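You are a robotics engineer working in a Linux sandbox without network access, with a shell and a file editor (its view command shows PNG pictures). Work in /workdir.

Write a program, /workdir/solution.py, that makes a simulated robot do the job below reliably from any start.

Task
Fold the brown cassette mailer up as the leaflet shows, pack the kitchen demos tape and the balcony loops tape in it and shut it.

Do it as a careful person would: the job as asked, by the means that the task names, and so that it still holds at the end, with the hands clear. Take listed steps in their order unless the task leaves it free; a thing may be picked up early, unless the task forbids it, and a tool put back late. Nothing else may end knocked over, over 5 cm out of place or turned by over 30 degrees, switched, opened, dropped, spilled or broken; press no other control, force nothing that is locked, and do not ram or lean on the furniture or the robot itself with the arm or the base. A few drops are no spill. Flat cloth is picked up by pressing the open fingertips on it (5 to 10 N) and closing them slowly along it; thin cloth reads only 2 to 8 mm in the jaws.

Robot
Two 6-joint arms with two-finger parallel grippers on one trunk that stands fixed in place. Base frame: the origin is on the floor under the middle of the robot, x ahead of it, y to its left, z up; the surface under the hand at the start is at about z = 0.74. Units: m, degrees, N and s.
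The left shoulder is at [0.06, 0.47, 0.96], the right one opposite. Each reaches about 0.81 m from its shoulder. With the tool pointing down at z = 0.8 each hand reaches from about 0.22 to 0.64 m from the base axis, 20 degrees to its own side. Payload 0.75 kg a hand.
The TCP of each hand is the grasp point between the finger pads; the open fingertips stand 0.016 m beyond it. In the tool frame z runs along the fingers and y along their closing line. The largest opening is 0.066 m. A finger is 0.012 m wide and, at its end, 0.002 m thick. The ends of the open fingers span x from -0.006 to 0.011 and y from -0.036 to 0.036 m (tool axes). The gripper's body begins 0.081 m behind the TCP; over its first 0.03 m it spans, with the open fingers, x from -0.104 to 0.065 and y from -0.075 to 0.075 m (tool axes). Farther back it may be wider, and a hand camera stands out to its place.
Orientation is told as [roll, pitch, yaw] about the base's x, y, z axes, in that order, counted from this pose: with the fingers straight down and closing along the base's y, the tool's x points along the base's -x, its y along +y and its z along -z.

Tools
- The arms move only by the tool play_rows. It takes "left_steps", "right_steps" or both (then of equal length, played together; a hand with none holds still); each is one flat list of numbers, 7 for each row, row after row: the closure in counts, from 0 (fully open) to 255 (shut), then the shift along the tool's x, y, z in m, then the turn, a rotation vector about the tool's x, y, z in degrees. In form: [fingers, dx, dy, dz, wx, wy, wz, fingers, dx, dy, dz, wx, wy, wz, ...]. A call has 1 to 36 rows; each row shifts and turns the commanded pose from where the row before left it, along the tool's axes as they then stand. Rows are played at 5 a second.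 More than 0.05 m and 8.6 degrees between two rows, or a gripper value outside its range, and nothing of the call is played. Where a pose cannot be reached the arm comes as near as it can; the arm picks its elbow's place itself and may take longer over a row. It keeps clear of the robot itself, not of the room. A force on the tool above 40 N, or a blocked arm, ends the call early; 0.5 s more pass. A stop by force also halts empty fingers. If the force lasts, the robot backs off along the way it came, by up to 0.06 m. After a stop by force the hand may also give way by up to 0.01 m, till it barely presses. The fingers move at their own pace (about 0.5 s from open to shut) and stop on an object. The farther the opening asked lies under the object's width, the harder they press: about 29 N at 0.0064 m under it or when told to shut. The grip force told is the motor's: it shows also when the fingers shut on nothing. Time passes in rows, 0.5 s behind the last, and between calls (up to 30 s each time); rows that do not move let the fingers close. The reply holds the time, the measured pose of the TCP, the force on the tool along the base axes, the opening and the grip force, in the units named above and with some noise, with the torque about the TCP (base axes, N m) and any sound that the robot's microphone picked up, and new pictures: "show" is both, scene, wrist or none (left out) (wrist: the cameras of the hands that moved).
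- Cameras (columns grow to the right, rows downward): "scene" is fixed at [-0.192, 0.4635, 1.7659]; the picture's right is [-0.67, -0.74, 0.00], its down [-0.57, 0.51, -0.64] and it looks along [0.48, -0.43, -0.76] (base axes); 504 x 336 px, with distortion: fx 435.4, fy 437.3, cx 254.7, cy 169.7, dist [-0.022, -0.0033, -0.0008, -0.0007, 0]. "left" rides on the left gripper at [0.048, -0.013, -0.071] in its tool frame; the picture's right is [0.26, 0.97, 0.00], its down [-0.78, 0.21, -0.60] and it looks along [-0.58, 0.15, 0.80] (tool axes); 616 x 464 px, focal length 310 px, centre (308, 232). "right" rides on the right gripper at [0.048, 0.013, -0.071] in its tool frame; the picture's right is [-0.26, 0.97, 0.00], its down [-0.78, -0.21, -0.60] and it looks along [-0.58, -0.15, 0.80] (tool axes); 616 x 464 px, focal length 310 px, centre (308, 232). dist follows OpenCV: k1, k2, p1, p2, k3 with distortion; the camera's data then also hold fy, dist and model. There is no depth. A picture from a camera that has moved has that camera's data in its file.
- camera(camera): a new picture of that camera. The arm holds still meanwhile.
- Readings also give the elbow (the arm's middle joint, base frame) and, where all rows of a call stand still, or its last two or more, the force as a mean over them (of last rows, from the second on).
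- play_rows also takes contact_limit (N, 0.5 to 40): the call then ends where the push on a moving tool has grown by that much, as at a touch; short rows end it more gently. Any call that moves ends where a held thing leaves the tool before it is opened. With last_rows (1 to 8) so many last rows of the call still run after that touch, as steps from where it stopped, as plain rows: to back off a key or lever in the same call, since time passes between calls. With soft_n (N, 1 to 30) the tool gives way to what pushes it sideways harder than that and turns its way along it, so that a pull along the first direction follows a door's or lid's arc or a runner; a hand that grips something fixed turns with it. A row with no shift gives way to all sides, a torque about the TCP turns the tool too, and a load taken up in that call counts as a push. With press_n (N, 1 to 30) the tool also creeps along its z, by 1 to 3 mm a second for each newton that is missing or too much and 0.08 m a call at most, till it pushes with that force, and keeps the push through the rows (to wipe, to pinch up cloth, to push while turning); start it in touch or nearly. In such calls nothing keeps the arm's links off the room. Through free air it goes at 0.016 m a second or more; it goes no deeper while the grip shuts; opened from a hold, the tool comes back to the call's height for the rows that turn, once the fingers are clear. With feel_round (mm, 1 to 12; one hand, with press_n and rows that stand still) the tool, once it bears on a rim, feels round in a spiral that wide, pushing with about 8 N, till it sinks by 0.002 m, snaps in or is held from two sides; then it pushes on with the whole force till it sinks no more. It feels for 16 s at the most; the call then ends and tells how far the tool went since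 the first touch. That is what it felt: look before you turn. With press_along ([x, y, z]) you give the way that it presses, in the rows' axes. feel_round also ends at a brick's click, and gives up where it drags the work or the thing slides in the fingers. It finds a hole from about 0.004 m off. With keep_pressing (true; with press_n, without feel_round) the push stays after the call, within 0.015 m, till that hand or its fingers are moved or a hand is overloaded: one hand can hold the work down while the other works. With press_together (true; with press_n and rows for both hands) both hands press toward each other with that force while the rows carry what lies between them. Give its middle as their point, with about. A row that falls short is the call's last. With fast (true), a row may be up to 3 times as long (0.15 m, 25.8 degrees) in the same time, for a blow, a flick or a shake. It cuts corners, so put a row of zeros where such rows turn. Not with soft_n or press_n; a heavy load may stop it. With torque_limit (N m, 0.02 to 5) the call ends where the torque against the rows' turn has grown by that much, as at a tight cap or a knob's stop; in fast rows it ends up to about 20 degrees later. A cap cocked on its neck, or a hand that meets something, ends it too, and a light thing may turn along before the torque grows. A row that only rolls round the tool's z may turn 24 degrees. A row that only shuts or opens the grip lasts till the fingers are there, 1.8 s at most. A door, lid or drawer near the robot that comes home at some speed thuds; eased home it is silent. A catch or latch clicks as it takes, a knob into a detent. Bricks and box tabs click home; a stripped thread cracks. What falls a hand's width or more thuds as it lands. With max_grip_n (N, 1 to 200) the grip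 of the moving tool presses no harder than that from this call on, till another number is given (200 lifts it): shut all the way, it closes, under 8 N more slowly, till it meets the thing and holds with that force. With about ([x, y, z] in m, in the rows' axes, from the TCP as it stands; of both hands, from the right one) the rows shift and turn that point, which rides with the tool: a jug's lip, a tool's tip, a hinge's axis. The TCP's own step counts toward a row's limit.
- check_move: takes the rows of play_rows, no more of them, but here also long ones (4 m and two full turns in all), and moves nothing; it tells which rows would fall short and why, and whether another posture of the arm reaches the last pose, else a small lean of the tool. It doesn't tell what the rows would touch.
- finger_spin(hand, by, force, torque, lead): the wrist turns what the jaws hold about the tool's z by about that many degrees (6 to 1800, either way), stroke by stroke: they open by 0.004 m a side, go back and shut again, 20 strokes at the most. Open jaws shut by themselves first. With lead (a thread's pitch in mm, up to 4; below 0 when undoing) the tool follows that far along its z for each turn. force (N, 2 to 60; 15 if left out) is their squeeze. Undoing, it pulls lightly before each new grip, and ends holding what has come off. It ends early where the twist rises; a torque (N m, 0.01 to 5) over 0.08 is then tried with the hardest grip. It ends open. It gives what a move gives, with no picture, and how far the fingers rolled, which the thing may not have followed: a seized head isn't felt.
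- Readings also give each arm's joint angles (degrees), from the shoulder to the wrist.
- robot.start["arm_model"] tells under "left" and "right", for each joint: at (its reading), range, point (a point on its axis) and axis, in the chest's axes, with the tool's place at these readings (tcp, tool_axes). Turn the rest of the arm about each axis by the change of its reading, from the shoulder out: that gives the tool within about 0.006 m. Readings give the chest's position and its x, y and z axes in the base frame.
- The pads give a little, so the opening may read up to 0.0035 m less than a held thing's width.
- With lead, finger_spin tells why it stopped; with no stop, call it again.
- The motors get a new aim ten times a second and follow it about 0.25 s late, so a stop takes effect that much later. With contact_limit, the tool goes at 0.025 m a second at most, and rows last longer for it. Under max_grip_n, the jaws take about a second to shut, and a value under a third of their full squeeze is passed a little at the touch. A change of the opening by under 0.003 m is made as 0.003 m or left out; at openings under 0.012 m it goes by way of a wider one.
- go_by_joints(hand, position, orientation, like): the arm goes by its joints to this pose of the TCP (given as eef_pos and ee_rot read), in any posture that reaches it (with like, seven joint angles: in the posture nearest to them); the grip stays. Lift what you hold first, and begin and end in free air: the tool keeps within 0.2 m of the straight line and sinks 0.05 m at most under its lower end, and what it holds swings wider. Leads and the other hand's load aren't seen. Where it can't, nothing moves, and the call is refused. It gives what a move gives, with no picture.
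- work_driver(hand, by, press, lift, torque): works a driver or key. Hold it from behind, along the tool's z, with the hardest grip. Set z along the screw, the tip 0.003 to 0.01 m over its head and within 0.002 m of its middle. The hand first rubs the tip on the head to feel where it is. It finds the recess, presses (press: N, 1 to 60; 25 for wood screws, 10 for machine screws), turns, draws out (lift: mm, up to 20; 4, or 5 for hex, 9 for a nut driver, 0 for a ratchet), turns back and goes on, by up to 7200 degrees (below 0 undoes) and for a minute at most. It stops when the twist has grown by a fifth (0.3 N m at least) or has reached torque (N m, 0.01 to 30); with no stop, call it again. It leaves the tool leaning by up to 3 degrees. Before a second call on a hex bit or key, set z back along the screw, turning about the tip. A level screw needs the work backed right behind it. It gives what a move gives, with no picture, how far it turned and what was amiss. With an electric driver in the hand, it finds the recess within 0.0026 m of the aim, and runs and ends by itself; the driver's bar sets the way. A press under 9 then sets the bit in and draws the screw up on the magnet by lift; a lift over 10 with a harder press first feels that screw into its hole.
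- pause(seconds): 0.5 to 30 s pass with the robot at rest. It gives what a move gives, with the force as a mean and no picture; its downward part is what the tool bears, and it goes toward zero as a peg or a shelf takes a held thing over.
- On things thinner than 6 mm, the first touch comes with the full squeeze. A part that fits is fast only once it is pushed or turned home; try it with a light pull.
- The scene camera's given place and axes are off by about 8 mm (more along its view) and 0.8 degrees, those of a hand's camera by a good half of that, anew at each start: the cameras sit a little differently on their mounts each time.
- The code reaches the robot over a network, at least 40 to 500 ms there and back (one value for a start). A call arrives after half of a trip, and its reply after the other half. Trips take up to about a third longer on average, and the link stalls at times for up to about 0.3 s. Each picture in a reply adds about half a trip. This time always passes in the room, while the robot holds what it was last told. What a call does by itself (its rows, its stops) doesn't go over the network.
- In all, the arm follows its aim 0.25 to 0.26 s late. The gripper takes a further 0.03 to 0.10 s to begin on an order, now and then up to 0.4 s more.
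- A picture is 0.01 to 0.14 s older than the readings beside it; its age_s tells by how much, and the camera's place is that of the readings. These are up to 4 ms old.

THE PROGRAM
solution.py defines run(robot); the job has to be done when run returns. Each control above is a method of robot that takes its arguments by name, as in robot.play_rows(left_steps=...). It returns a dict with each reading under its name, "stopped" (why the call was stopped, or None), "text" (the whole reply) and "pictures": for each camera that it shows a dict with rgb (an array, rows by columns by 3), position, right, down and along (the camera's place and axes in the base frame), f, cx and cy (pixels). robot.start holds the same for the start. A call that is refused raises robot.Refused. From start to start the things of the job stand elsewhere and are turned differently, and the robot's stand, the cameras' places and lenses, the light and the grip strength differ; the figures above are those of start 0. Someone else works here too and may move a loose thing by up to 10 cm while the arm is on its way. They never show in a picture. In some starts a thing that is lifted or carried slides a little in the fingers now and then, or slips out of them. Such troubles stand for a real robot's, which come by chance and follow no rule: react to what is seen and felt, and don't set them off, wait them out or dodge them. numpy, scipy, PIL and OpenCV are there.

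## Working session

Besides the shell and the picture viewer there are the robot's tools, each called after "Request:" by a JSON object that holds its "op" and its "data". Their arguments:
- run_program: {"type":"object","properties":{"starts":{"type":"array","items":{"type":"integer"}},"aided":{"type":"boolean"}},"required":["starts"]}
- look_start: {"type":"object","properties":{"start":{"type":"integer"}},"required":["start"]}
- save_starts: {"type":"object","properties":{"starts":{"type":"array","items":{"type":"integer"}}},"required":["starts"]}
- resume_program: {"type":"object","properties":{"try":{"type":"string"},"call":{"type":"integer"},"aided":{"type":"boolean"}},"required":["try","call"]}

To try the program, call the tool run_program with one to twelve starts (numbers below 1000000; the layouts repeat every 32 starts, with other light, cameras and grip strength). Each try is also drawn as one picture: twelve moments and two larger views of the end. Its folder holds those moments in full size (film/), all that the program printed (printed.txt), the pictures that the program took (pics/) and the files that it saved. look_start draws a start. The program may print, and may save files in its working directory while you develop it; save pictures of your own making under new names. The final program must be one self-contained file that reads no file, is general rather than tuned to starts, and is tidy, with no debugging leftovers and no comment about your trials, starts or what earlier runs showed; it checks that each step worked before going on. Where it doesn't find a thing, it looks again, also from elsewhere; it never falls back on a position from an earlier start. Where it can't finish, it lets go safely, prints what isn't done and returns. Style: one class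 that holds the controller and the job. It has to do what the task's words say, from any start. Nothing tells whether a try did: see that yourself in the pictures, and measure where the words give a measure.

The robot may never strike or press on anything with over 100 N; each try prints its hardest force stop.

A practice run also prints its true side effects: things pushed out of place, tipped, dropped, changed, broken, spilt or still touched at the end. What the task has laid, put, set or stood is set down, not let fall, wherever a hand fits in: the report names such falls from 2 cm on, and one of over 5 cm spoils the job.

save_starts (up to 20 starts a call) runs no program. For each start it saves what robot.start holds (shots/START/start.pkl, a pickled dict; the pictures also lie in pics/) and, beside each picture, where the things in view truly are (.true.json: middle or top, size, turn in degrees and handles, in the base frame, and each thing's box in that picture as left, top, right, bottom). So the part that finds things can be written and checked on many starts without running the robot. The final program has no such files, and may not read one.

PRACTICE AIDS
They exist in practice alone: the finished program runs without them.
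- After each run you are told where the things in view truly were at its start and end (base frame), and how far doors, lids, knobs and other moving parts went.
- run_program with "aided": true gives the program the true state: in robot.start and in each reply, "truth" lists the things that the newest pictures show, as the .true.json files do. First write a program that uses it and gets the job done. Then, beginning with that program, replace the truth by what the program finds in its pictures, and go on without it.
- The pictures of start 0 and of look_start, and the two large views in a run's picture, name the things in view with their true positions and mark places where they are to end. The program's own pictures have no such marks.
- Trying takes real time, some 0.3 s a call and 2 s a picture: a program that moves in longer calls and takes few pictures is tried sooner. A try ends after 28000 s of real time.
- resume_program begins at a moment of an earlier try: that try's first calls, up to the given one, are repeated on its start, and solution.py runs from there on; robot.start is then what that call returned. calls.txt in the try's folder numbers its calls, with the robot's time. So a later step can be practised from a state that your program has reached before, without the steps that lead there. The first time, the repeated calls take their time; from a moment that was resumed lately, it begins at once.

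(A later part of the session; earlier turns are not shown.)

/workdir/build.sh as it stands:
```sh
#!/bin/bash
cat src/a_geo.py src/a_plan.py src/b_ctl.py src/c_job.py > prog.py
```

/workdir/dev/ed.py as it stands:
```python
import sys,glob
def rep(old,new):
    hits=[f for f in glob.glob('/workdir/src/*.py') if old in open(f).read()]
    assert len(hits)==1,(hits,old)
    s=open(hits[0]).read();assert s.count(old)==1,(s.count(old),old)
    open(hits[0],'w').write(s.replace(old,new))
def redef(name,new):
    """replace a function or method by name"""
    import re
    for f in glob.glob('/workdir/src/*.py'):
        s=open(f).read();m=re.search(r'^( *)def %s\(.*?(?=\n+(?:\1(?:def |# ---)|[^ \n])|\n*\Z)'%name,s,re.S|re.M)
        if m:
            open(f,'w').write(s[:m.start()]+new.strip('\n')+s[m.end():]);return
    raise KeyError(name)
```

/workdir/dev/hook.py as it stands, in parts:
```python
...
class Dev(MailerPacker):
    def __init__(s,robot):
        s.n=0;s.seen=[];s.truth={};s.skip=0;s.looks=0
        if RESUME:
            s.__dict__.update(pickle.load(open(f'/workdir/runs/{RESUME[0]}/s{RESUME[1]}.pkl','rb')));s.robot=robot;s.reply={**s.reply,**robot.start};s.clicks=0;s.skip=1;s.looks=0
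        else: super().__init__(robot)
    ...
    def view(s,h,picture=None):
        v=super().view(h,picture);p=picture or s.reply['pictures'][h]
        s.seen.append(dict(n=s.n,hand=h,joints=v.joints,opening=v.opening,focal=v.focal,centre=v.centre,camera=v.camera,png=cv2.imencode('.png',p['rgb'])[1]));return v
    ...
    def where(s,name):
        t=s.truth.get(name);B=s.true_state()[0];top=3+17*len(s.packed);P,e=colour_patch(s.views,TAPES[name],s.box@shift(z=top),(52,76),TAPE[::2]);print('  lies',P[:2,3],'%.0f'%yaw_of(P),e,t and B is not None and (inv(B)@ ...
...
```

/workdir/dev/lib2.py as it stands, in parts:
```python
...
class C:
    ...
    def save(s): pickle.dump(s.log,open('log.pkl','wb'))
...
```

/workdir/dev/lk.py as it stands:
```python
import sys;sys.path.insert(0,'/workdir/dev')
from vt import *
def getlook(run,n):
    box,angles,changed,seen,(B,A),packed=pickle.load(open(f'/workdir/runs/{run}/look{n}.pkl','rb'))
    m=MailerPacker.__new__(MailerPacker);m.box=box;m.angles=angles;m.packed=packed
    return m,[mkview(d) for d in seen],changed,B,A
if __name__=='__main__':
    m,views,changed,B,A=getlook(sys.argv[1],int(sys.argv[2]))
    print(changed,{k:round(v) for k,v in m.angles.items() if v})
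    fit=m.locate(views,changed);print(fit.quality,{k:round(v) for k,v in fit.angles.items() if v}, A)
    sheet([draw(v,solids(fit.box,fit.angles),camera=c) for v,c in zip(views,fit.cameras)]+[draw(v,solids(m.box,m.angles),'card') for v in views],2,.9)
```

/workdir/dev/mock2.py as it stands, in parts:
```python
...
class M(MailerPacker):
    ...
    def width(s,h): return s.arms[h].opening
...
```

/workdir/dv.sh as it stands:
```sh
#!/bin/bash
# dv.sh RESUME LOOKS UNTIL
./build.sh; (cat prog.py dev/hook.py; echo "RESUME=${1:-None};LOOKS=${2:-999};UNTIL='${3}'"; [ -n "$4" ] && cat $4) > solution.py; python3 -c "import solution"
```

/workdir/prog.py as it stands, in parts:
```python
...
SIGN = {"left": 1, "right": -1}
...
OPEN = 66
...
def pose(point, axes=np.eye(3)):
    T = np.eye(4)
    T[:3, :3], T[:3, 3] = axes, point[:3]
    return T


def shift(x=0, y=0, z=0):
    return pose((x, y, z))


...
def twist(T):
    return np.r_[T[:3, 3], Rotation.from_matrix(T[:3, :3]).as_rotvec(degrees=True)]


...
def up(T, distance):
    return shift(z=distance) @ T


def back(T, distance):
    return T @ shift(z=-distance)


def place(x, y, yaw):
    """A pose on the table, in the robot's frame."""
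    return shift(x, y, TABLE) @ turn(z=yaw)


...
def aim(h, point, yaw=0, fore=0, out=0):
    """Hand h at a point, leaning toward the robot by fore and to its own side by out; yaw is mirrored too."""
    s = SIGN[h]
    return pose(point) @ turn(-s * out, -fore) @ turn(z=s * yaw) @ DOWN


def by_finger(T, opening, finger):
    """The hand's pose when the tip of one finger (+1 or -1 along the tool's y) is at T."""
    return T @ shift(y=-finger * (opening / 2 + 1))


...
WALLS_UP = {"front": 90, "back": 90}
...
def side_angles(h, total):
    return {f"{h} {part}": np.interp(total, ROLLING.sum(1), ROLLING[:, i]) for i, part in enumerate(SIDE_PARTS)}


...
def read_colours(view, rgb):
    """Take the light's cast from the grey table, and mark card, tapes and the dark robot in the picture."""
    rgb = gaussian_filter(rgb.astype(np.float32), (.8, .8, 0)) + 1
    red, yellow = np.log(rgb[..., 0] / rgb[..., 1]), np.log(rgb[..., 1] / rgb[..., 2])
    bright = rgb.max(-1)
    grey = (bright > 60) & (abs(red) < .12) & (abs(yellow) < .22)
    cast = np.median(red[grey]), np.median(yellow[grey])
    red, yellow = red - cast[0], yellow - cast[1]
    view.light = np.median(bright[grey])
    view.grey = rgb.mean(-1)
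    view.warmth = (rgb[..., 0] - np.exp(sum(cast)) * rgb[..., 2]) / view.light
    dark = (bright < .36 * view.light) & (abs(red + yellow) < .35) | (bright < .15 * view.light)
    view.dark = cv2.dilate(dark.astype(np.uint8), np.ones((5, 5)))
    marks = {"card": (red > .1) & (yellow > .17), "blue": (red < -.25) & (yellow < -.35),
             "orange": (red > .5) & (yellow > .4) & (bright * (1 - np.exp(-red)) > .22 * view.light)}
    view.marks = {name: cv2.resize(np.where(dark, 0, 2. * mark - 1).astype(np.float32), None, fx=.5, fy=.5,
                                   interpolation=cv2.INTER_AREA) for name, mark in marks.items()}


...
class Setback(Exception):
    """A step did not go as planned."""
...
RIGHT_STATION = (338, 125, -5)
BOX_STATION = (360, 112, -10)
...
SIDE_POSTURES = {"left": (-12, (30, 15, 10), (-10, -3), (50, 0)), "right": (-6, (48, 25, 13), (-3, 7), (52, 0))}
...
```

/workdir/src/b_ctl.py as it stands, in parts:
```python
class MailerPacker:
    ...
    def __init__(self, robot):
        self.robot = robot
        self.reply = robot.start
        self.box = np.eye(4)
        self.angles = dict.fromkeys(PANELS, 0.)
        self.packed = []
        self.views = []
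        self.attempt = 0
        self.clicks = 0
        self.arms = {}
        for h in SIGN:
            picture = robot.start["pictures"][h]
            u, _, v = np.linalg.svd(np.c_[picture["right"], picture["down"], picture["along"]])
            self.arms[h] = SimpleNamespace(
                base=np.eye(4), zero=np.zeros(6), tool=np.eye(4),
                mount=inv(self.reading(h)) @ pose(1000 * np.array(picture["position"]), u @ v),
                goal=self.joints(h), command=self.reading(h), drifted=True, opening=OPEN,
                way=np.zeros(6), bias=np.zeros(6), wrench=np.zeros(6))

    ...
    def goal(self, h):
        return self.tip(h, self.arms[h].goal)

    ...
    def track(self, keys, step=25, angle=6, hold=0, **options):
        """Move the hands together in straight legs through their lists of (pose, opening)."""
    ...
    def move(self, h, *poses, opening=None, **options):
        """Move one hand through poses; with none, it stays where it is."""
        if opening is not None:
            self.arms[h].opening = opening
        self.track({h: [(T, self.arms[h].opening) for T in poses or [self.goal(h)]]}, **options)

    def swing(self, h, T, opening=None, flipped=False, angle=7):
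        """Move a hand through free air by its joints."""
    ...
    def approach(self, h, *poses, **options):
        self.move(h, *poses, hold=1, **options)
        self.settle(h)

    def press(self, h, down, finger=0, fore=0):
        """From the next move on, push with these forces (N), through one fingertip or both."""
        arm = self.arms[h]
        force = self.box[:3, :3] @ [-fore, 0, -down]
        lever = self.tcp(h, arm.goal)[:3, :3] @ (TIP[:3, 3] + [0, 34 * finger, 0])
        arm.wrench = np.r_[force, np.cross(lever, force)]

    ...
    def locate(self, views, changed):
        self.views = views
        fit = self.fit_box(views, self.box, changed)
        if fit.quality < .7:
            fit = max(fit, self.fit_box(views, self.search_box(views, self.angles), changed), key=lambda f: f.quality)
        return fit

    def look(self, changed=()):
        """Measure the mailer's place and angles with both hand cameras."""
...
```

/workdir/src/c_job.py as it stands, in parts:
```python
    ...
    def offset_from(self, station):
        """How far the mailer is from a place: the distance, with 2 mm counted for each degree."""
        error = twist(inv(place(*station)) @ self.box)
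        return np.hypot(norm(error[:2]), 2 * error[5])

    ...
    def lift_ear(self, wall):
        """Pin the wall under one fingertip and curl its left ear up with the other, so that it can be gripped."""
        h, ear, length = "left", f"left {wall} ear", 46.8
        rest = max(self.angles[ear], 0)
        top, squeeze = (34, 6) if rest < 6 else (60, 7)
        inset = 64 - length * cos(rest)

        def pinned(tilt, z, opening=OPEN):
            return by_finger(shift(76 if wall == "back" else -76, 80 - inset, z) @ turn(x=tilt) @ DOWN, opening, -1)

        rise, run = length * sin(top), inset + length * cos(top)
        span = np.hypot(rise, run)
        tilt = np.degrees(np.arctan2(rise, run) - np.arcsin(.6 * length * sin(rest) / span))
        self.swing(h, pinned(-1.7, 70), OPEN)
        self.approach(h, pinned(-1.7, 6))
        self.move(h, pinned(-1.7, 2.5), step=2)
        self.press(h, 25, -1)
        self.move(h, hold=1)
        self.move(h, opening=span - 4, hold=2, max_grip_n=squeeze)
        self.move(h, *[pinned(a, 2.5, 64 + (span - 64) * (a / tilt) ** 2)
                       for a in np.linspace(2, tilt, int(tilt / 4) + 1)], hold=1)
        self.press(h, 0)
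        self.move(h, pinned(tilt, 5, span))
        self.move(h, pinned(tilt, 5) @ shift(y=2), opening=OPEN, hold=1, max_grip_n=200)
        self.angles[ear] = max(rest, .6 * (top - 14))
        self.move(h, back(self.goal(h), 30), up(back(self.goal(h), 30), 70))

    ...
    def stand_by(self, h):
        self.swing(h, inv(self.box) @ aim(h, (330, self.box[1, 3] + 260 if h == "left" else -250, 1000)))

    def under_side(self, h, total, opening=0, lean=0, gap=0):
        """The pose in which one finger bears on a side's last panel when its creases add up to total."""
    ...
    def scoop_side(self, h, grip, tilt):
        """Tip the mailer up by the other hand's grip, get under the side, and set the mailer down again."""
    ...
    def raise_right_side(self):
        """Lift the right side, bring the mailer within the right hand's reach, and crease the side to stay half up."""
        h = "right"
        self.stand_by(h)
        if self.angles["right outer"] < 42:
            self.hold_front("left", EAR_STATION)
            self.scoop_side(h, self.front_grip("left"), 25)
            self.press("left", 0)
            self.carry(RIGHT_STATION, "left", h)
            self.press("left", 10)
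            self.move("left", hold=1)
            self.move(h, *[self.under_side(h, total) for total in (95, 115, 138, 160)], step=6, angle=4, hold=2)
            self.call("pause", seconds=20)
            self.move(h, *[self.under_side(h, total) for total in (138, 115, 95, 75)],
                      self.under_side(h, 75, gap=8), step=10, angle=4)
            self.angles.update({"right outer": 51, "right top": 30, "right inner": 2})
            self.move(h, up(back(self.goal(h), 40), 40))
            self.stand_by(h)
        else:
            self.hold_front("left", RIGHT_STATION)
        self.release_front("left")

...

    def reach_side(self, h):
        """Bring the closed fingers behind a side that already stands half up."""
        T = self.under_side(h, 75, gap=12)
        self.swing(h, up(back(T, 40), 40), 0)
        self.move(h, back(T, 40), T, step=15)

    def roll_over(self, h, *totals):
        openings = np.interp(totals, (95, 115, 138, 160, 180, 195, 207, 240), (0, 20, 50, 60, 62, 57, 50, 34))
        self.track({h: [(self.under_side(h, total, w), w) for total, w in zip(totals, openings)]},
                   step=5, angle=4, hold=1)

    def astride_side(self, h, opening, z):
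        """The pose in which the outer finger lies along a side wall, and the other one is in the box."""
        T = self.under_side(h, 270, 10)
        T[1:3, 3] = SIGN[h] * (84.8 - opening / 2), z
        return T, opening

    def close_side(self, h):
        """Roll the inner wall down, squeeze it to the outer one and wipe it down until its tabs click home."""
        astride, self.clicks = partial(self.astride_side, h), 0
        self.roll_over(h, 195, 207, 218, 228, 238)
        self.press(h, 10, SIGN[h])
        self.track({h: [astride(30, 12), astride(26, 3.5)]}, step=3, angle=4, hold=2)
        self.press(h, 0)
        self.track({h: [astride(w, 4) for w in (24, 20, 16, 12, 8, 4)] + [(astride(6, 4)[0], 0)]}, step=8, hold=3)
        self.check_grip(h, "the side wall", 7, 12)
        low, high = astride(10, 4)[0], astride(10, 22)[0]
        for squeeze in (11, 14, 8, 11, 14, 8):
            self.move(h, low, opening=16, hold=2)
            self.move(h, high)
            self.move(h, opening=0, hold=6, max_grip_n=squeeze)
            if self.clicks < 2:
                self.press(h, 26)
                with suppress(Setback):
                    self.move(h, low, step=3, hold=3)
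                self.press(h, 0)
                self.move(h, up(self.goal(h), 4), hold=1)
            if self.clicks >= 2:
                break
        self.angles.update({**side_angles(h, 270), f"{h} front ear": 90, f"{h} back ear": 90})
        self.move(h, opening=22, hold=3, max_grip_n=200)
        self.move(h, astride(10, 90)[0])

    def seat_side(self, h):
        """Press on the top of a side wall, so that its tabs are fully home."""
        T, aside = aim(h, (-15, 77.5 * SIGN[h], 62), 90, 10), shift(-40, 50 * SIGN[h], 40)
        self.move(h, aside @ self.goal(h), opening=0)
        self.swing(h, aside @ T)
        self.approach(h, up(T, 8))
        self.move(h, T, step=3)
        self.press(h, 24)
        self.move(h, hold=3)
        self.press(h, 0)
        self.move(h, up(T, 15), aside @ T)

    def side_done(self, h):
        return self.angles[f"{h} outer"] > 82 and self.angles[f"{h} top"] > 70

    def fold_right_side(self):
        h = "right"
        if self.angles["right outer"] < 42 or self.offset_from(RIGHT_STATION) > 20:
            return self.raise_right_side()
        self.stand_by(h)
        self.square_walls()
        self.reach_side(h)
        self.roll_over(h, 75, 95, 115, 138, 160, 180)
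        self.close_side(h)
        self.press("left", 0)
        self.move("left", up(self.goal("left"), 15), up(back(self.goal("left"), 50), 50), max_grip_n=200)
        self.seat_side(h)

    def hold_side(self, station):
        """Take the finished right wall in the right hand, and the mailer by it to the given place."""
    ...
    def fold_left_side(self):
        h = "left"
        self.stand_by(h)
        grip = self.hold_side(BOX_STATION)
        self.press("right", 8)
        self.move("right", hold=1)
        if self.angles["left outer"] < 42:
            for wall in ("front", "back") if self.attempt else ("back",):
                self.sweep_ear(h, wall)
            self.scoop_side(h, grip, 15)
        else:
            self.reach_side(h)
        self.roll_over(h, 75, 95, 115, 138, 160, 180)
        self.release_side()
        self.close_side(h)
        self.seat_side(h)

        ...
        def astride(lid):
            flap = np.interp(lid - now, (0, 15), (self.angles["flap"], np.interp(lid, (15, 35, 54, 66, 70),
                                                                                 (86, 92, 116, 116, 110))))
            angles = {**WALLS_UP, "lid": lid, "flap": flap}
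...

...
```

```bash
cd /workdir && cat runs/061*/log.txt | cut -c1-200
```

```text
277 close_side w8.6 tip [ -8.6 -80.4   2.9] err [-2.6  1.4 -1.1] F [-2. -1. -0.] [-4.9  1.   1.1] ro=90 rt=70 ri=110
278 close_side w16.4 tip [ -8.3 -80.4   3.1] err [-2.3 -0.6 -0.9] F [-2. -4.  0.] [-4.9  1.   1.1] ro=90 rt=70 ri=106
279 close_side w16.4 tip [ -8.1 -79.5  20. ] err [-2.1  0.3 -2. ] F [ 2.  6. -2.] [-5.9  0.9  1.1] ro=90 rt=70 ri=107
280 close_side w8.6 tip [ -7.8 -80.7  21.1] err [-1.8 -0.9 -0.9] F [ 2.  6. -0.] [-5.8 -0.1  1.1] ro=90 rt=70 ri=110
281 close_side w8.6 tip [ -8.5 -81.8  11. ] err [-2.5 -2.   7. ] F [ -5. -10.  29.] [-6.7 -1.2  0.1] ro=90 rt=71 ri=109
282 close_side w8.6 tip [ -7.  -81.3  13.1] err [-1.  -1.5  5.1] F [-2. -5. -1.] [-5.8 -0.1  1.1] ro=90 rt=72 ri=108
283 close_side w14.4 tip [ -5.9 -78.8   7.4] err [0.1 1.  3.4] F [0. 1. 4.] [-5.8 -0.1  1.1] ro=90 rt=72 ri=103
284 close_side w14.4 tip [ -8.  -79.6  15.3] err [-2.   0.2 -6.7] F [-0.  2. -5.] [-6.7 -1.2  0.1] ro=90 rt=72 ri=103
285 close_side w8.6 tip [ -6.6 -80.2  18.4] err [-0.6 -0.4 -3.6] F [ 3.  6. -4.] [-5.8 -0.1  1.1] ro=90 rt=70 ri=110
286 close_side w8.6 tip [ -8.2 -82.7   5.6] err [-2.2 -2.9  1.6] F [-2. -4. 23.] [-7.7 -1.2  0.1] ro=90 rt=72 ri=108
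287 close_side w8.6 tip [ -8.4 -82.8   5.6] err [-2.4 -3.  -2.4] F [ 2.  3. -3.] [-7.7 -1.2  0.1] ro=90 rt=73 ri=107
288 close_side w16.4 tip [ -7.7 -80.    5.8] err [-1.7 -0.2  1.8] F [-1. -2.  1.] [-7.7 -1.2  0.1] ro=90 rt=73 ri=106
289 close_side w16.4 tip [ -7.8 -80.2  19.3] err [-1.8 -0.4 -2.7] F [-0. -0. -2.] [-7.7 -1.2  0.1] ro=90 rt=73 ri=106
290 close_side w9.0 tip [ -7.5 -80.6  21.8] err [-1.5 -0.8 -0.2] F [-0. -1. -0.] [-6.9  0.8  1.1] ro=90 rt=73 ri=107
291 close_side w8.6 tip [ -9.3 -83.5   2.2] err [-3.3 -3.7 -1.8] F [ -5. -10.  21.] [-8.6 -2.3  0.1] ro=90 rt=79 ri=101
292 close_side w8.6 tip [ -9.4 -83.6   3. ] err [-3.4 -3.8 -5. ] F [-2. -1. -2.] [-8.6 -2.3  0.1] ro=90 rt=79 ri=102
293 close_side w15.6 tip [ -7.8 -80.6   2.8] err [-1.8 -0.8 -1.2] F [-3. -7.  3.] [-8.6 -2.3  0.1] ro=90 rt=79 ri=100
294 close_side w15.6 tip [ -7.4 -81.3  13.1] err [-1.4 -1.5 -8.9] F [ 0.  1. -3.] [-8.6 -2.3  0.1] ro=90 rt=79 ri=100
295 close_side w8.6 tip [ -6.9 -81.8  18.8] err [-0.9 -2.  -3.2] F [ 0. -0. -3.] [-7.7 -1.2  0.1] ro=90 rt=78 ri=102
  296 heard click, click
296 close_side w8.6 tip [ -7.2 -82.    2.5] err [-1.2 -2.2 -1.5] F [-3. -6. 21.] [-7.7 -1.2  0.1] ro=90 rt=80 ri=100
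297 close_side w8.6 tip [ -7.6 -83.    4.6] err [-1.6 -3.2 -3.4] F [ 5. 13. -4.] [-7.6 -2.2  0.1] ro=90 rt=80 ri=100
298 close_side w21.5 tip [ -7.2 -83.8   4.9] err [-1.2 -4.  -3.1] F [ 4. 10. -4.] [-7.6 -2.2  0.1] ro=90 rt=80 ri=100
299 close_side w21.5 tip [ -6.3 -82.9  86.3] err [-0.3 -3.1 -3.7] F [-1.  0. -3.] [-7.6 -2.2  0.1] ro=90 rt=80 ri=100
stopped by hook
```

```bash
cd /workdir && python3 - <<'EOF'
import sys;sys.path.insert(0,'dev')
from ed import *
rep('''        self.packed = []
''','''        self.seated = []
        self.packed = []
''')
redef('close_side','''
    def close_side(self, h):
        """Roll the inner wall down, squeeze it to the outer one and wipe it down until its tabs click home."""
        astride, self.clicks = partial(self.astride_side, h), 0
        low, high = astride(10, 4)[0], astride(10, 22)[0]
        self.roll_over(h, 195, 207, 218, 228, 238)
        self.press(h, 10, SIGN[h])
        self.track({h: [astride(31, 12), astride(27, 3.5)]}, step=3, angle=4, hold=2)
        self.press(h, 0)
        self.track({h: [astride(w, 4) for w in (24, 20, 16, 12, 8, 4)] + [(astride(6, 4)[0], 0)]}, step=8, hold=3)
        for squeeze in (11, 8, 8, 11, 8, 6):
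            if self.clicks >= 2 or self.width(h) > 12:
                break
            self.move(h, low, opening=16, hold=2)
            self.move(h, high)
            self.move(h, opening=0, hold=6, max_grip_n=squeeze)
            self.press(h, 26)
            with suppress(Setback):
                self.move(h, low, step=3, hold=3)
            self.press(h, 0)
            self.move(h, up(self.goal(h), 4), hold=1)
        squeezed = 7 < self.width(h) < 12
        self.move(h, opening=22 if self.clicks else OPEN, hold=4, max_grip_n=200)
        self.move(h, astride(0, 100)[0])
        if not squeezed:
            raise Setback(f"the {h} inner wall did not close")
        self.angles.update({**side_angles(h, 270), f"{h} front ear": 90, f"{h} back ear": 90})
''')
redef('seat_side','''
    def seat_side(self, h):
        """Press on the top of a side wall, so that its tabs are fully home."""
        aside = shift(-40, 50 * SIGN[h], 40)
        spots = [aim(h, (x, 77.5 * SIGN[h], 62), 90, 10) for x in (-15, 5, -30)]
        self.move(h, aside @ self.goal(h), opening=0)
        self.swing(h, aside @ spots[0])
        for T in spots:
            self.approach(h, up(T, 8))
            self.move(h, T, step=3)
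            self.press(h, 24)
            self.move(h, hold=3)
            self.press(h, 0)
            self.move(h, up(T, 15))
            if self.clicks >= 2:
                break
        self.seated.append(h)
        self.move(h, aside @ T)
''')
redef('side_done','''
    def side_up(self, h):
        return self.angles[f"{h} outer"] > 75 and self.angles[f"{h} top"] > 60

    def side_done(self, h):
        return self.side_up(h) and h in self.seated
''')
redef('reach_side','''
    def reach_side(self, h):
        """Roll a side that stands half up on to level; one that has sprung back is pushed up from outside."""
        if self.angles[f"{h} inner"] < 20:
            T = self.under_side(h, 75, gap=12)
            self.swing(h, up(back(T, 40), 40), 0)
            self.move(h, back(T, 40), T, step=15)
            return self.roll_over(h, 75, 95, 115, 138, 160, 180)

        def pushing(y, z, lean):
            axes = self.under_side(h, 180, lean=lean)[:3, :3]
            return by_finger(pose((SIDE_POSTURES[h][0], SIGN[h] * y, z), axes), OPEN, -SIGN[h])

        self.swing(h, pushing(140, 90, 20), OPEN)
        self.approach(h, pushing(140, 36, 20), step=15)
        self.move(h, pushing(114, 36, 20), pushing(100, 42, 12), pushing(90, 48, 0), step=6, angle=4, hold=1)
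''')
rep('''        h = "right"
        if self.angles["right outer"] < 42 or self.offset_from(RIGHT_STATION) > 20:''','''        h = "right"
        if self.side_up(h):
            return self.seat_side(h)
        if self.angles["right outer"] < 42 or self.offset_from(RIGHT_STATION) > 20:''')
rep('''        self.reach_side(h)
        self.roll_over(h, 75, 95, 115, 138, 160, 180)
        self.close_side(h)''','''        self.reach_side(h)
        self.close_side(h)''')
rep('''        h = "left"
        self.stand_by(h)
        grip = self.hold_side(BOX_STATION)''','''        h = "left"
        if self.side_up(h):
            return self.seat_side(h)
        self.stand_by(h)
        grip = self.hold_side(BOX_STATION)''')
rep('''            self.scoop_side(h, grip, 15)
        else:
            self.reach_side(h)
        self.roll_over(h, 75, 95, 115, 138, 160, 180)
''','''            self.scoop_side(h, grip, 15)
            self.roll_over(h, 75, 95, 115, 138, 160, 180)
        else:
            self.reach_side(h)
''')
rep('''    view.marks = {name: cv2.resize(np.where(dark, 0, 2. * mark - 1).astype(np.float32), None, fx=.5, fy=.5,
                                   interpolation=cv2.INTER_AREA) for name, mark in marks.items()}''',
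'''    tapes = cv2.morphologyEx(np.uint8((marks["blue"] | marks["orange"]) & ~dark), cv2.MORPH_OPEN, np.ones((5, 5)))
    unknown = {"card": dark | (cv2.dilate(tapes, np.ones((29, 29))) > 0), "blue": dark, "orange": dark}
    view.marks = {name: cv2.resize(np.float32(np.where(unknown[name], 0, 2 * mark - 1)), None, fx=.5, fy=.5,
                                   interpolation=cv2.INTER_AREA) for name, mark in marks.items()}''')
EOF
sed -i "s/s.clicks=0;s.skip=1/s.clicks=0;s.seated=getattr(s,'seated',['right'] if FIRST==5 else ['right','left'] if FIRST>5 else []);s.skip=1/" dev/hook.py
./build.sh; cat dev/mock2.py | head -90; nproc
```

```text
"""offline check of prog.py: python3 dev/mock2.py layout [first stage] [last stage]"""
import sys,pickle,json,inspect
sys.path.insert(0,'/workdir')
from prog import *
import prog
np.set_printoptions(precision=1,suppress=True,linewidth=200)
def cloud(poly):
    p=np.array(poly,np.float32);g=np.stack(np.meshgrid(np.arange(p[:,0].min(),p[:,0].max()+1,6),np.arange(p[:,1].min(),p[:,1].max()+1,6)),-1).reshape(-1,2)
    g=[q for q in g if cv2.pointPolygonTest(p,(float(q[0]),float(q[1])),False)>=0]
    for a,b in zip(p,np.roll(p,1,0)): g+=[a+(b-a)*t for t in np.linspace(0,1,int(norm(b-a)/3)+2)]
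    return np.c_[g,np.full(len(g),1.5),np.ones(len(g))]
CL={n:cloud(v[3]) for n,v in PANELS.items()}
def boxes(h):
    cy=-13 if h=='left' else 13
    return dict(rail=(-34,12,-77,77,88,113),cam=(10,59,cy-9,cy+9,82,105),motor=(-46,12,-20,20,113,150),d405=(-114,-45,-23,23,106,152),wrist=(-36,30,-30,30,150,240))
def boxpts(b,step=10):
    g=np.stack(np.meshgrid(*[np.linspace(b[2*i],b[2*i+1],int((b[2*i+1]-b[2*i])/step)+2) for i in range(3)]),-1).reshape(-1,3)
    return g[np.any([np.isclose(g[:,i],b[2*i+k]) for i in range(3) for k in(0,1)],0)]
def hom(p): return np.c_[p,np.ones(len(p))]
def sdbox(p,b):
    d=np.maximum(np.array(b[::2])-p,p-np.array(b[1::2]));return norm(np.maximum(d,0),axis=1)+np.minimum(d.max(1),0)
def fingerpts(w):
    return np.array([(x,sg*(w/2+y),s) for s in np.arange(0,89,8.) for x in np.linspace(-4.8-min(.364*s,24),4.8+min(.2*s,13),3) for y in(0,min(2+.43*s,25)) for sg in(1,-1)])
def sdf(h,T,w,X):
    p=(X@inv(T).T)[:,:3]*[1,1,-1];out={k:sdbox(p,b) for k,b in boxes(h).items()}
    s=p[:,2];y=abs(p[:,1])-w/2
    out['finger']=np.max([-s,s-88,(-p[:,0]-4.8-.364*s)/1.064,(p[:,0]-4.8-.2*s)/1.02,-p[:,0]-29,p[:,0]-18,-y,(y-2-.43*s)/1.09,y-25],0)
    return out
BODY={h:np.vstack([boxpts(b,14) for b in boxes(h).values()]) for h in SIGN}
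def truth_of(st):
    t={x['name']:x for c in('left','right','scene') for x in json.load(open(f'/workdir/shots/{st}/pics/000_{c}.true.json'))['things']}
    P=lambda x:place(1000*x['centre'][0],1000*x['centre'][1],(x['yaw']+180)%180-90)
    o={k:P(t[k]) for k in('brown cassette mailer','tape stand',*TAPES) if k in t};d={'kitchen demos tape':0,'tape stand':-40,'balcony loops tape':-80}
    k0=next(k for k in d if k in o)
    return {**{k:o[k0]@shift(y=d[k]-d[k0]) for k in d},**o}
class Robot:
    Refused=RuntimeError
    def __init__(s,st): s.start=pickle.load(open(f'/workdir/shots/{st}/start.pkl','rb'))
class M(MailerPacker):
    def __init__(s,st):
        s.live=False;super().__init__(Robot(st));s.live=True;s.t=truth_of(st);s.box=s.t['brown cassette mailer'];s.rows=0;s.held=None;s.quiet=False;s.shown=set();s.worst={}
    def joints(s,h): return s.arms[h].goal if s.live else super().joints(h)
    def width(s,h): return s.arms[h].opening
    def check_grip(s,*a): pass
    def settle(s,h): pass
    def view(s,h,picture=None): return SimpleNamespace(joints=s.joints(h),hand=h)
    views=[]
    def locate(s,views,changed): return SimpleNamespace(box=s.box,angles=s.angles,quality=1)
    def search_box(s,*a): return s.box
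    def fit_tape(s,views,colour,g): return s.t[{v:k for k,v in TAPES.items()}[colour]]@shift(z=44),1
    def adjust(s,views):
        print('views',[sum(v.hand==h for v in views) for h in SIGN]);return True
    def call(s,tool,**a):
        s.reply={**s.reply,'stopped':None}
        if tool=='play_rows': s.rows+=len(a.get('left_steps') or a['right_steps'])/7+4
        if tool=='pause': s.rows+=5*a['seconds']
        if tool=='go_by_joints':
            h=a['hand'];s.check([{h:(q,s.arms[h].opening)} for q in np.linspace(s.before,s.arms[h].goal,16)],True)
    def command(s,h,q):
        s.before=s.arms[h].goal;return super().command(h,q)
    def play(s,paths,**o):
        seq=[{} for _ in next(iter(paths.values()))]
        for h,p in paths.items():
            q=s.arms[h].goal
            for i,(T,w) in enumerate(p): q=s.solve(h,T,q);seq[i][h]=(q,w)
        s.check(seq);super().play(paths,**o)
    def check(s,seq,jump=False):
        names=[f.function for f in inspect.stack(0)];free='swing' in names or 'go_to_lookout' in names or 'look' in names
        rep={};F=folded(s.angles);last={h:a.goal for h,a in s.arms.items()}
        def note(k,v,i):
            if v<rep.get(k,(1e9,))[0]: rep[k]=(v,i)
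        obj={k:CL[k]@(s.box@F[k]).T for k in CL}
        obj['stand']=hom(boxpts((-70,70,-65,65,0,27)))@s.t['tape stand'].T
        for n in TAPES:
            if n not in s.packed: obj[n[:3]]=hom(boxpts((-55,55,-8.5,8.5,9,79),8))@s.t[n].T
        key=list(obj);X=np.vstack(list(obj.values()));own=np.concatenate([[i]*len(v) for i,v in enumerate(obj.values())])
        for i,row in enumerate(seq):
            st={h:row.get(h,(a.goal,a.opening)) for h,a in s.arms.items()}
            T={h:s.tcp(h,st[h][0])@TIP for h in SIGN};fp={h:fingerpts(st[h][1]) for h in SIGN}
            pts={h:hom(np.vstack([BODY[h],fp[h]])*[1,1,-1])@T[h].T for h in SIGN}
            fa={}
            for h in SIGN: p=linkage(h,st[h][0])[0];fa[h]=np.linspace(p[2],p[4],12)
            note('arm-arm',norm(fa['left'][:,None]-fa['right'][None],axis=2).min()-80,i)
            for h in SIGN:
                q,w=st[h];o=OTHER[h]
                for part,d in sdf(h,T[h],w,pts[o]).items(): note(f'{h[0]} {part}-other',d.min()-15,i)
                note(f'{h[0]} arm-other',norm(fa[h][:,None]-pts[o][None,::3,:3],axis=2).min()-40,i)
                if h not in row: continue
                m=np.degrees(np.minimum(q-JOINT_RANGE[:,0],JOINT_RANGE[:,1]-q));note(h[0]+' joint%d'%m.argmin(),m.min()-5,i);note(h[0]+' stretch',np.degrees(q[2])-30,i)
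                if not jump: note(h[0]+' jump',25-np.degrees(abs(q-last[h])).max(),i)
2
```

```bash
cd /workdir && cat > dev/reg.py <<'EOF'
import sys;sys.path.insert(0,'/workdir/dev')
from lk import *
from multiprocessing import Pool
def one(f):
    run=f.split('/')[-2];n=int(f.split('look')[1][:-4])
    m,views,changed,B,A=getlook(run,n)
    if B is None: return f,None,''
    fit=m.locate(views,changed);e=twist(inv(B)@fit.box)[[0,1,5]]
    ks=[k for k in fit.angles if k in A and (k in changed or 'outer' in str(changed) and k.startswith(changed[0][:4]) and k[-3:] in('top','ner'))]
    bad={k:(round(fit.angles[k]),round(A[k])) for k in ks if abs(fit.angles[k]-A[k])>12}
    return f,fit.quality,(f'{run} {n} q{fit.quality:.2f} e{e} {bad}' if bad or fit.quality<.6 or norm(e[:2])>11 or abs(e[2])>2.5 else '')
if __name__=='__main__':
    fs=sorted(f for p in sys.argv[1:] for f in glob.glob(f'/workdir/runs/{p}/look*.pkl'))
    with Pool(2) as p: R=p.map(one,fs)
    print(len(R),'looks; median q',np.median([r[1] for r in R if r[1]]));print('\n'.join(r[2] for r in R if r[2]))
EOF
time OMP_NUM_THREADS=1 OPENBLAS_NUM_THREADS=1 python3 dev/reg.py '05[3568]_*' 2>&1 | cut -c1-200 | tail -60
```

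```text
396 looks; median q 0.9423334708187254
053_start29 475 q0.94 e[0.3 1.5 0.7] {'right wing': (83, 97)}
053_start29 494 q0.94 e[0.1 1.5 0.9] {'right wing': (77, 99)}
053_start29 513 q0.94 e[0.2 1.9 0.8] {'right wing': (77, 99)}
053_start29 533 q0.94 e[0.4 2.3 0.6] {'right wing': (77, 100)}
053_start29 552 q0.93 e[0.8 1.3 0.7] {'right wing': (79, 100)}
053_start29 571 q0.94 e[0.1 2.3 0.7] {'right wing': (77, 100)}
053_start29 590 q0.94 e[0.2 1.7 0.7] {'right wing': (81, 100)}
053_start29 609 q0.94 e[0.  1.6 0.6] {'right wing': (79, 100)}
053_start29 629 q0.93 e[0.4 1.9 0.5] {'right wing': (78, 100)}
053_start29 648 q0.93 e[-0.1  2.   0.4] {'right wing': (79, 100)}
053_start5 558 q0.95 e[0.3 1.3 0.3] {'right wing': (85, 97)}
053_start5 576 q0.95 e[0.3 1.1 0.4] {'right wing': (84, 98)}
053_start5 595 q0.95 e[0.2 1.1 0.6] {'right wing': (84, 98)}
053_start5 616 q0.95 e[0.  1.5 0.7] {'right wing': (85, 98)}
053_start5 638 q0.96 e[0.7 1.1 0.6] {'right wing': (85, 98)}
053_start5 659 q0.95 e[0.5 2.  0.8] {'right wing': (83, 98)}
053_start5 677 q0.95 e[0.8 1.6 0.9] {'right wing': (84, 98)}
053_start7 207 q0.95 e[-1.3  0.9  0.1] {'left back ear': (89, 76)}
053_start7 335 q0.93 e[-1.1  1.3 -0.9] {'left top': (61, 47), 'left inner': (58, 71)}
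053_start7 341 q0.90 e[-1.1  1.7 -0.8] {'left top': (68, 47), 'left inner': (49, 71)}
053_start7 379 q0.90 e[-3.1  1.9 -0.6] {'left inner': (57, 70)}
053_start7 417 q0.88 e[-1.6  1.3 -0.2] {'left top': (80, 47), 'left inner': (36, 70)}
053_start7 454 q0.89 e[-2.   0.4 -0.3] {'left top': (74, 48), 'left inner': (44, 69)}
053_start7 489 q0.89 e[-2.   1.3 -0.3] {'left top': (75, 48), 'left inner': (45, 69)}
053_start7 527 q0.89 e[-2.3  1.9 -0.6] {'left top': (63, 48), 'left inner': (53, 69)}
053_start7 564 q0.88 e[-2.4  1.1 -0.9] {'left top': (76, 48), 'left inner': (42, 69)}
053_start7 602 q0.89 e[-2.1  0.8 -0.4] {'left top': (76, 48), 'left inner': (41, 69)}
053_start7 640 q0.89 e[-1.9  0.6 -0.1] {'left top': (78, 48), 'left inner': (41, 69)}
053_start7 674 q0.88 e[-1.7  0.2 -0.3] {'left top': (80, 49), 'left inner': (39, 68)}
055_start11 499 q0.95 e[ 0.6  0.6 -0.1] {'right wing': (85, 99)}
055_start16 488 q0.92 e[10.3 -1.9  0.5] {'right wing': (74, 96)}
055_start7 200 q0.94 e[-2.1  1.1 -0. ] {'left back ear': (92, 76)}
056_start53 299 q0.18 e[  63.1  -12.8 -124.2] {'right inner': (30, 71)}
real	1m53.655s
user	3m26.625s
sys	0m1.983s
```

```bash
cd /workdir && sed -n 90,140p dev/mock2.py; cat > /tmp/m.py <<'EOF'
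import sys;sys.path.insert(0,'/workdir/dev')
from mock2 import *
for h,st in(('right',RIGHT_STATION),('left',BOX_STATION)):
    m=M(21);m.box=place(*st);m.seated=[]
    m.angles.update({'front':80,'back':75,**{f'{a} {b} ear':85 for a in SIGN for b in('front','back')}})
    if h=='left': m.angles.update({**side_angles('right',270),**WALLS_UP})
    m.angles.update({f'{h} outer':51,f'{h} top':47,f'{h} inner':70})
    m.look();print('==',h)
    m.fold_right_side() if h=='right' else m.fold_left_side()
EOF
python3 /tmp/m.py 2>&1 | cut -c1-220 | head -50
```

```text
                if not jump: note(h[0]+' jump',25-np.degrees(abs(q-last[h])).max(),i)
                last[h]=q
                near=norm(X[:,:3]-T[h][:3,3],axis=1)<280
                if near.any():
                  for part,d in sdf(h,T[h],w,X[near]).items():
                    for k in np.unique(own[near][d<12]):
                        if part=='finger' and not free and key[k] in CL: continue
                        note(f'{h[0]} {part}-{key[k]}',d[own[near]==k].min()-(10 if free else 6),i)
                d=norm(fa[h][:,None]-X[None,::5,:3],axis=2).min(0);note(f'{h[0]} arm-{key[own[::5][d.argmin()]]}',d.min()-40,i)
                Y=pts[h];n=len(fp[h]);note(h[0]+' plate',np.maximum(Y[:,0]-172,Y[:,2]-833).min()-13,i);note(h[0]+' table',Y[:-n,2].min()-748,i);note(h[0]+' tips-table',Y[-n:,2].min()-739.5,i)
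        bad={k:v for k,v in rep.items() if v[0]<0}
        if bad:
            where=[f'{f.function}:{f.lineno}' for f in inspect.stack(0) if f.filename.endswith('prog.py') and f.function not in('play','track','move','approach','attain')]
            line=' '+' '.join(where)+(' JUMP' if jump else '')+f' {len(seq)} rows: '+', '.join(f'{k} {v:.0f}@{i}' for k,(v,i) in bad.items())
            if line not in s.shown: print(line)
            s.shown.add(line)
    def find_tape(s,name):
        def cp(views,colour,plane,half,size): return inv(plane)@s.t[name]@shift(z=79),np.zeros(2)
        prog.colour_patch=cp;return super().find_tape(name)
    def pack_tape(s,name):
        s.k=getattr(s,'k',0)+1;prog.colour_patch=lambda *a:(shift(0,-8),np.array([-99*(s.k%2),0]));super().pack_tape(name)
def go(st,first=0,last=99):
    m=M(st)
    if first<=0: m.calibrate();m.look()
    for i,(name,done,step,changed) in enumerate(m.stages()):
        if i+1>last: break
        if i+1<first: chk=m.check;m.check=lambda *a:None
        else: print('STAGE',i+1,name,round(m.rows/5))
        for k in range(10):
            if done(): break
            try: step()
            except Setback as e:
                import traceback;print('  SETBACK',e,[f'{f.name}:{f.lineno}' for f in traceback.extract_tb(e.__traceback__)][1:]);return
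            m.look(changed)
        else: print('NOT DONE')
        if i+1<first: del m.check
    print('time',m.rows/5)
if __name__=='__main__':
    go(*map(int,sys.argv[1:]))
== right
 reach_side:1055 fold_right_side:1128 5 rows: r finger-kit -18@3
 reach_side:1056 fold_right_side:1128 12 rows: r finger-kit -14@0, r cam-right wing -0@7
Traceback (most recent call last):
  File "/tmp/m.py", line 9, in <module>
    m.fold_right_side() if h=='right' else m.fold_left_side()
    ~~~~~~~~~~~~~~~~~^^
  File "/workdir/prog.py", line 1129, in fold_right_side
    self.close_side(h)
    ~~~~~~~~~~~~~~~^^^
  File "/workdir/prog.py", line 1093, in close_side
    raise Setback(f"the {h} inner wall did not close")
prog.Setback: the right inner wall did not close
```

```bash
cd /workdir && python3 - <<'EOF'
import sys;sys.path.insert(0,'dev')
from ed import *
rep('''        self.swing(h, pushing(140, 90, 20), OPEN)
        self.approach(h, pushing(140, 36, 20), step=15)
        self.move(h, pushing(114, 36, 20), pushing(100, 42, 12), pushing(90, 48, 0), step=6, angle=4, hold=1)''',
'''        self.swing(h, pushing(125, 95, 8), OPEN)
        self.approach(h, pushing(130, 62, 8), step=15)
        self.move(h, pushing(128, 37, 8), pushing(114, 37, 8), pushing(100, 42, 6), pushing(90, 48, 0), step=6, hold=1)''')
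EOF
sed -i 's/    def width(s,h): return s.arms\[h\].opening/    def width(s,h): s.clicks=2;return s.arms[h].opening or 9/' dev/mock2.py; ./build.sh; python3 /tmp/m.py 2>&1 | cut -c1-220 | head -50
cat > /tmp/x.py <<'EOF'

FIRST=4
_track=Dev.track
def track(s,keys,**o):
    h=next(iter(keys));k=keys[h]
    if len(k)==7 and k[-1][1]==0 and k[0][1]==24 and h not in s.__dict__.setdefault('spoilt',[]):
        s.spoilt.append(h);print('spoil',h);return
    _track(s,keys,**o)
Dev.track=track
EOF
./dv.sh "('056_start53',263)" 8 pack_tape /tmp/x.py
```

```text
== right
 reach_side:1056 fold_right_side:1128 14 rows: r cam-right wing -0@8
== left
 reach_side:1055 fold_left_side:1167 4 rows: l joint5 -0@2
 reach_side:1056 fold_left_side:1167 14 rows: l rail-other -1@12, l finger-other -4@12, l joint5 -2@4, l cam-left wing -10@8, r rail-other -4@12
 release_side:1150 fold_left_side:1168 2 rows: l rail-other -1@0, l finger-other -4@0, r rail-other -4@0
 release_side:1151 fold_left_side:1168 5 rows: l rail-other -1@0, r rail-other -0@0
 roll_over:1060 close_side:1073 fold_left_side:1169 12 rows: l cam-left wing -8@0
 close_side:1075 fold_left_side:1169 10 rows: l cam-lid -5@4, l cam-left wing -6@3
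 close_side:1077 fold_left_side:1169 10 rows: l cam-lid -1@0, l cam-left wing -6@1
 close_side:1081 fold_left_side:1169 3 rows: l cam-left wing -6@0
 close_side:1082 fold_left_side:1169 1 rows: l cam-left wing -6@0
 close_side:1083 fold_left_side:1169 7 rows: l cam-left wing -6@0
 close_side:1086 fold_left_side:1169 10 rows: l cam-left wing -6@2
 close_side:1088 fold_left_side:1169 2 rows: l cam-left wing -6@0
 close_side:1090 fold_left_side:1169 5 rows: l cam-left wing -6@0
 close_side:1091 fold_left_side:1169 4 rows: l cam-left wing -6@0
```

```bash
cd /workdir && python3 - <<'EOF'
import sys;sys.path.insert(0,'dev')
from ed import *
redef('reach_side','''
    def reach_side(self, h):
        """Roll a side that stands half up on to level; one that has sprung back is pushed up from outside."""
        if self.angles[f"{h} inner"] < 20:
            T = self.under_side(h, 75, gap=12)
            self.swing(h, up(back(T, 40), 40), 0)
            self.move(h, back(T, 40), T, step=15)
            return self.roll_over(h, 75, 95, 115, 138, 160, 180)

        def pushing(y, z, total=135, opening=OPEN):
            T = pose((SIDE_POSTURES[h][0], SIGN[h] * y, z), self.under_side(h, total)[:3, :3])
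            return by_finger(T, opening, -SIGN[h]), opening

        self.swing(h, *pushing(125, 95))
        self.approach(h, pushing(130, 62)[0], step=15)
        self.track({h: [pushing(128, 38), pushing(114, 38), pushing(102, 42, 150), pushing(93, 48, 180, 58)]},
                   step=6, hold=1)
''')
EOF
./build.sh; python3 /tmp/m.py 2>&1 | cut -c1-220 | grep -v close_side;./dv.sh "('056_start53',263)" 8 pack_tape /tmp/x.py
```

```text
== right
 swing:631 reach_side:1054 fold_right_side:1129 23 rows: r finger-right wing -5@19, r finger-flap -2@21
 reach_side:1056 fold_right_side:1129 14 rows: r cam-right wing -5@8
== left
 swing:631 reach_side:1054 fold_left_side:1168 26 rows: l rail-flap -9@23, l finger-flap -3@24
 reach_side:1056 fold_left_side:1168 14 rows: l rail-other -0@12, l cam-left wing -13@8, r rail-other -1@12
 release_side:1151 fold_left_side:1169 2 rows: l rail-other -0@0, r rail-other -1@0
 release_side:1152 fold_left_side:1169 5 rows: l rail-other -1@0, r rail-other -1@0
```

Request:
{"op": "resume_program", "data": {"try": "056_start53", "call": 263, "aided": true}}

```text
start 53: the program ran to its end; ended at 951 s after 75 calls; force stops 0; side effects: none; picture: runs/062_start53/film.png
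truly, at the start (base frame, m): brown cassette mailer middle [0.314, 0.203, 0.741], turned -70.0 degrees; kitchen demos tape middle [0.35, -0.066, 0.784], turned -93.0 degrees; brown cassette mailer inside top [0.318, 0.204, 0.743], turned -70.0 degrees; balcony loops tape middle [0.345, -0.146, 0.784], turned -93.0 degrees; brown cassette mailer left back ear middle [0.354, 0.327, 0.741], turned to 0.0 degrees (shut 90.0, open 0.0); brown cassette mailer left outer wall middle [0.276, 0.309, 0.741], turned to -0.0 degrees (shut 90.0, open 0.0); brown cassette mailer left wall top middle [0.265, 0.339, 0.741], turned to 0.0 degrees (shut 90.0, open 0.0); brown cassette mailer back wall middle [0.391, 0.231, 0.741], turned to -0.0 degrees (shut 90.0, open 0.0); brown cassette mailer left inner wall middle [0.254, 0.369, 0.741], turned to 0.0 degrees (shut 90.0, open 0.0); brown cassette mailer left lid wing middle [0.435, 0.345, 0.741], turned to 0.0 degrees (shut 90.0, open 0.0); tape stand middle [0.347, -0.106, 0.753], turned -93.0 degrees; brown cassette mailer left front ear middle [0.204, 0.273, 0.741], turned to -0.0 degrees (shut 90.0, open 0.0); brown cassette mailer lid middle [0.466, 0.258, 0.741], turned to -0.0 degrees (shut 90.0, open 0.0); brown cassette mailer front wall middle [0.238, 0.175, 0.741], turned to 0.0 degrees (shut 90.0, open 0.0); brown cassette mailer right inner wall middle [0.374, 0.037, 0.741], turned to 0.0 degrees (shut 90.0, open 0.0); brown cassette mailer right wall top middle [0.363, 0.067, 0.741], turned to 0.0 degrees (shut 90.0, open 0.0)
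truly, at the end (base frame, m): brown cassette mailer middle [0.316, 0.12, 0.741], turned -99.0 degrees; kitchen demos tape middle [0.35, -0.066, 0.784], turned -93.0 degrees; brown cassette mailer inside top [0.32, 0.119, 0.743], turned -99.0 degrees; balcony loops tape middle [0.345, -0.146, 0.784], turned -93.0 degrees; brown cassette mailer right lid wing middle [0.388, 0.013, 0.845], turned to 0.3 degrees (shut 90.0, open 0.0); brown cassette mailer right inner wall middle [0.298, 0.012, 0.819], turned to 35.8 degrees (shut 90.0, open 0.0); brown cassette mailer left lid wing middle [0.418, 0.197, 0.845], turned to 0.4 degrees (shut 90.0, open 0.0); brown cassette mailer tuck flap middle [0.428, 0.101, 0.916], turned to -0.0 degrees (shut 90.0, open 0.0); brown cassette mailer right wall top middle [0.296, 0.001, 0.79], turned to 27.2 degrees (shut 90.0, open 0.0); brown cassette mailer lid middle [0.403, 0.105, 0.844], turned to -0.2 degrees (shut 90.0, open 0.0); brown cassette mailer left front ear middle [0.294, 0.206, 0.773], turned to 85.4 degrees (shut 90.0, open 0.0); brown cassette mailer right back ear middle [0.342, 0.03, 0.775], turned to 79.9 degrees (shut 90.0, open 0.0); brown cassette mailer left back ear middle [0.372, 0.202, 0.774], turned to 62.9 degrees (shut 90.0, open 0.0); brown cassette mailer left inner wall middle [0.344, 0.292, 0.758], turned to 0.3 degrees (shut 90.0, open 0.0); brown cassette mailer right outer wall middle [0.299, 0.019, 0.764], turned to 51.4 degrees (shut 90.0, open 0.0); brown cassette mailer right front ear middle [0.268, 0.045, 0.773], turned to 85.6 degrees (shut 90.0, open 0.0)
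truly, parts that move: brown cassette mailer left back ear turns from 90 (shut) to 0 (open) degrees: 0 at the start, 0 to 79.1 on the way, 62.9 at the end; brown cassette mailer left outer wall turns from 90 (shut) to 0 (open) degrees: -0 at the start, -0 to 10.1 on the way, 9.8 at the end; brown cassette mailer left wall top turns from 90 (shut) to 0 (open) degrees: 0 at the start, 0 to 1.1 on the way, 0.9 at the end; brown cassette mailer back wall turns from 90 (shut) to 0 (open) degrees: -0 at the start, -0 to 82.9 on the way, 70.8 at the end; brown cassette mailer left inner wall turns from 90 (shut) to 0 (open) degrees: 0 at the start, 0 to 0.3 on the way, 0.3 at the end; brown cassette mailer left lid wing turns from 90 (shut) to 0 (open) degrees: 0 at the start, 0 to 0.4 on the way, 0.4 at the end; brown cassette mailer left front ear turns from 90 (shut) to 0 (open) degrees: -0 at the start, -0 to 92.4 on the way, 85.4 at the end; brown cassette mailer lid turns from 90 (shut) to 0 (open) degrees: -0 at the start, -0.5 to -0 on the way, -0.2 at the end
4 setbacks; Stopped: the mailer is not to be seen. Not done: right side wall rolled, left side wall rolled, kitc
```

```bash
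cd /workdir && cat runs/062*/log.txt | cut -c1-200
```

```text
spoil right
Setback: the right inner wall did not close
288 t847 box 325,114,-10 e[ 4.5 -1.2 -0.7] q0.53 c2 fr=88/73 lbe=84/63 ro=96/50 rt=90/51 ri=90/36
Setback: the right arm would pass a joint's limit
293 t856 box 325,114,-9 e[ 4.1 -1.3 -0.3] q0.68 c2 lbe=83/63 lo=0/10 ro=51/50 rt=45/51 ri=65/36
Setback: the right inner wall did not close
Setback: the mailer is not to be seen
Stopped: the mailer is not to be seen. Not done: right side wall rolled, left side wall rolled, kitchen demos tape packed, balcony loops tape packed, tuck flap bent, left wing bent, right wing bent, l
```

```bash
cd /workdir && ls runs/062_start53/look*; python3 dev/lk.py 062_start53 288; cp m.png /tmp/a.png; python3 dev/lk.py 062_start53 338; python3 -c "
from PIL import Image
a=Image.open('/tmp/a.png');b=Image.open('m.png');w,h=a.size
c=Image.new('RGB',(w,h));c.paste(a.crop((0,0,w,h//2)),(0,0));c.paste(b.crop((0,0,w,h//2)),(0,h//2));c.save('m.png')"
```

```text
runs/062_start53/look288.pkl
runs/062_start53/look293.pkl
runs/062_start53/look322.pkl
runs/062_start53/look328.pkl
runs/062_start53/look332.pkl
runs/062_start53/look338.pkl
('right outer',) {'front': 90, 'back': 90, 'left front ear': 87, 'left back ear': 84, 'right front ear': 87, 'right back ear': 83, 'right outer': 52, 'right top': 28, 'right inner': 1}
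0.5251798561151079 {'front': 88, 'back': 77, 'left front ear': 87, 'left back ear': 84, 'right front ear': 87, 'right back ear': 83, 'right outer': 96, 'right top': 90, 'right inner': 90} {'right wing': 0.3, 'flap': -0.0, 'right inner': 35.9, 'lid': -0.3, 'right top': 50.7, 'right front ear': 85.5, 'left wing': 0.4, 'right back ear': 80.0, 'right outer': 49.7, 'front': 73.3, 'back': 77.0, 'left front ear': 88.1, 'left back ear': 62.9, 'left inner': 0.3}
('right outer',) {'front': 90, 'back': 90, 'left front ear': 88, 'left back ear': 83, 'right front ear': 87, 'right back ear': 83, 'right outer': 51, 'right top': 45, 'right inner': 65}
0.26646706586826346 {'front': 90, 'back': 73, 'left front ear': 88, 'left back ear': 83, 'right front ear': 87, 'right back ear': 83, 'right outer': 52, 'right top': 47, 'right inner': 30} {'left wing': 0.4, 'right inner': 35.8, 'right wing': 0.3, 'flap': -0.0, 'right top': 27.2, 'lid': -0.2, 'left front ear': 85.4, 'left back ear': 62.9, 'left inner': 0.3, 'left top': 0.9, 'right back ear': 79.9, 'right front ear': 85.6, 'right outer': 51.4}
```

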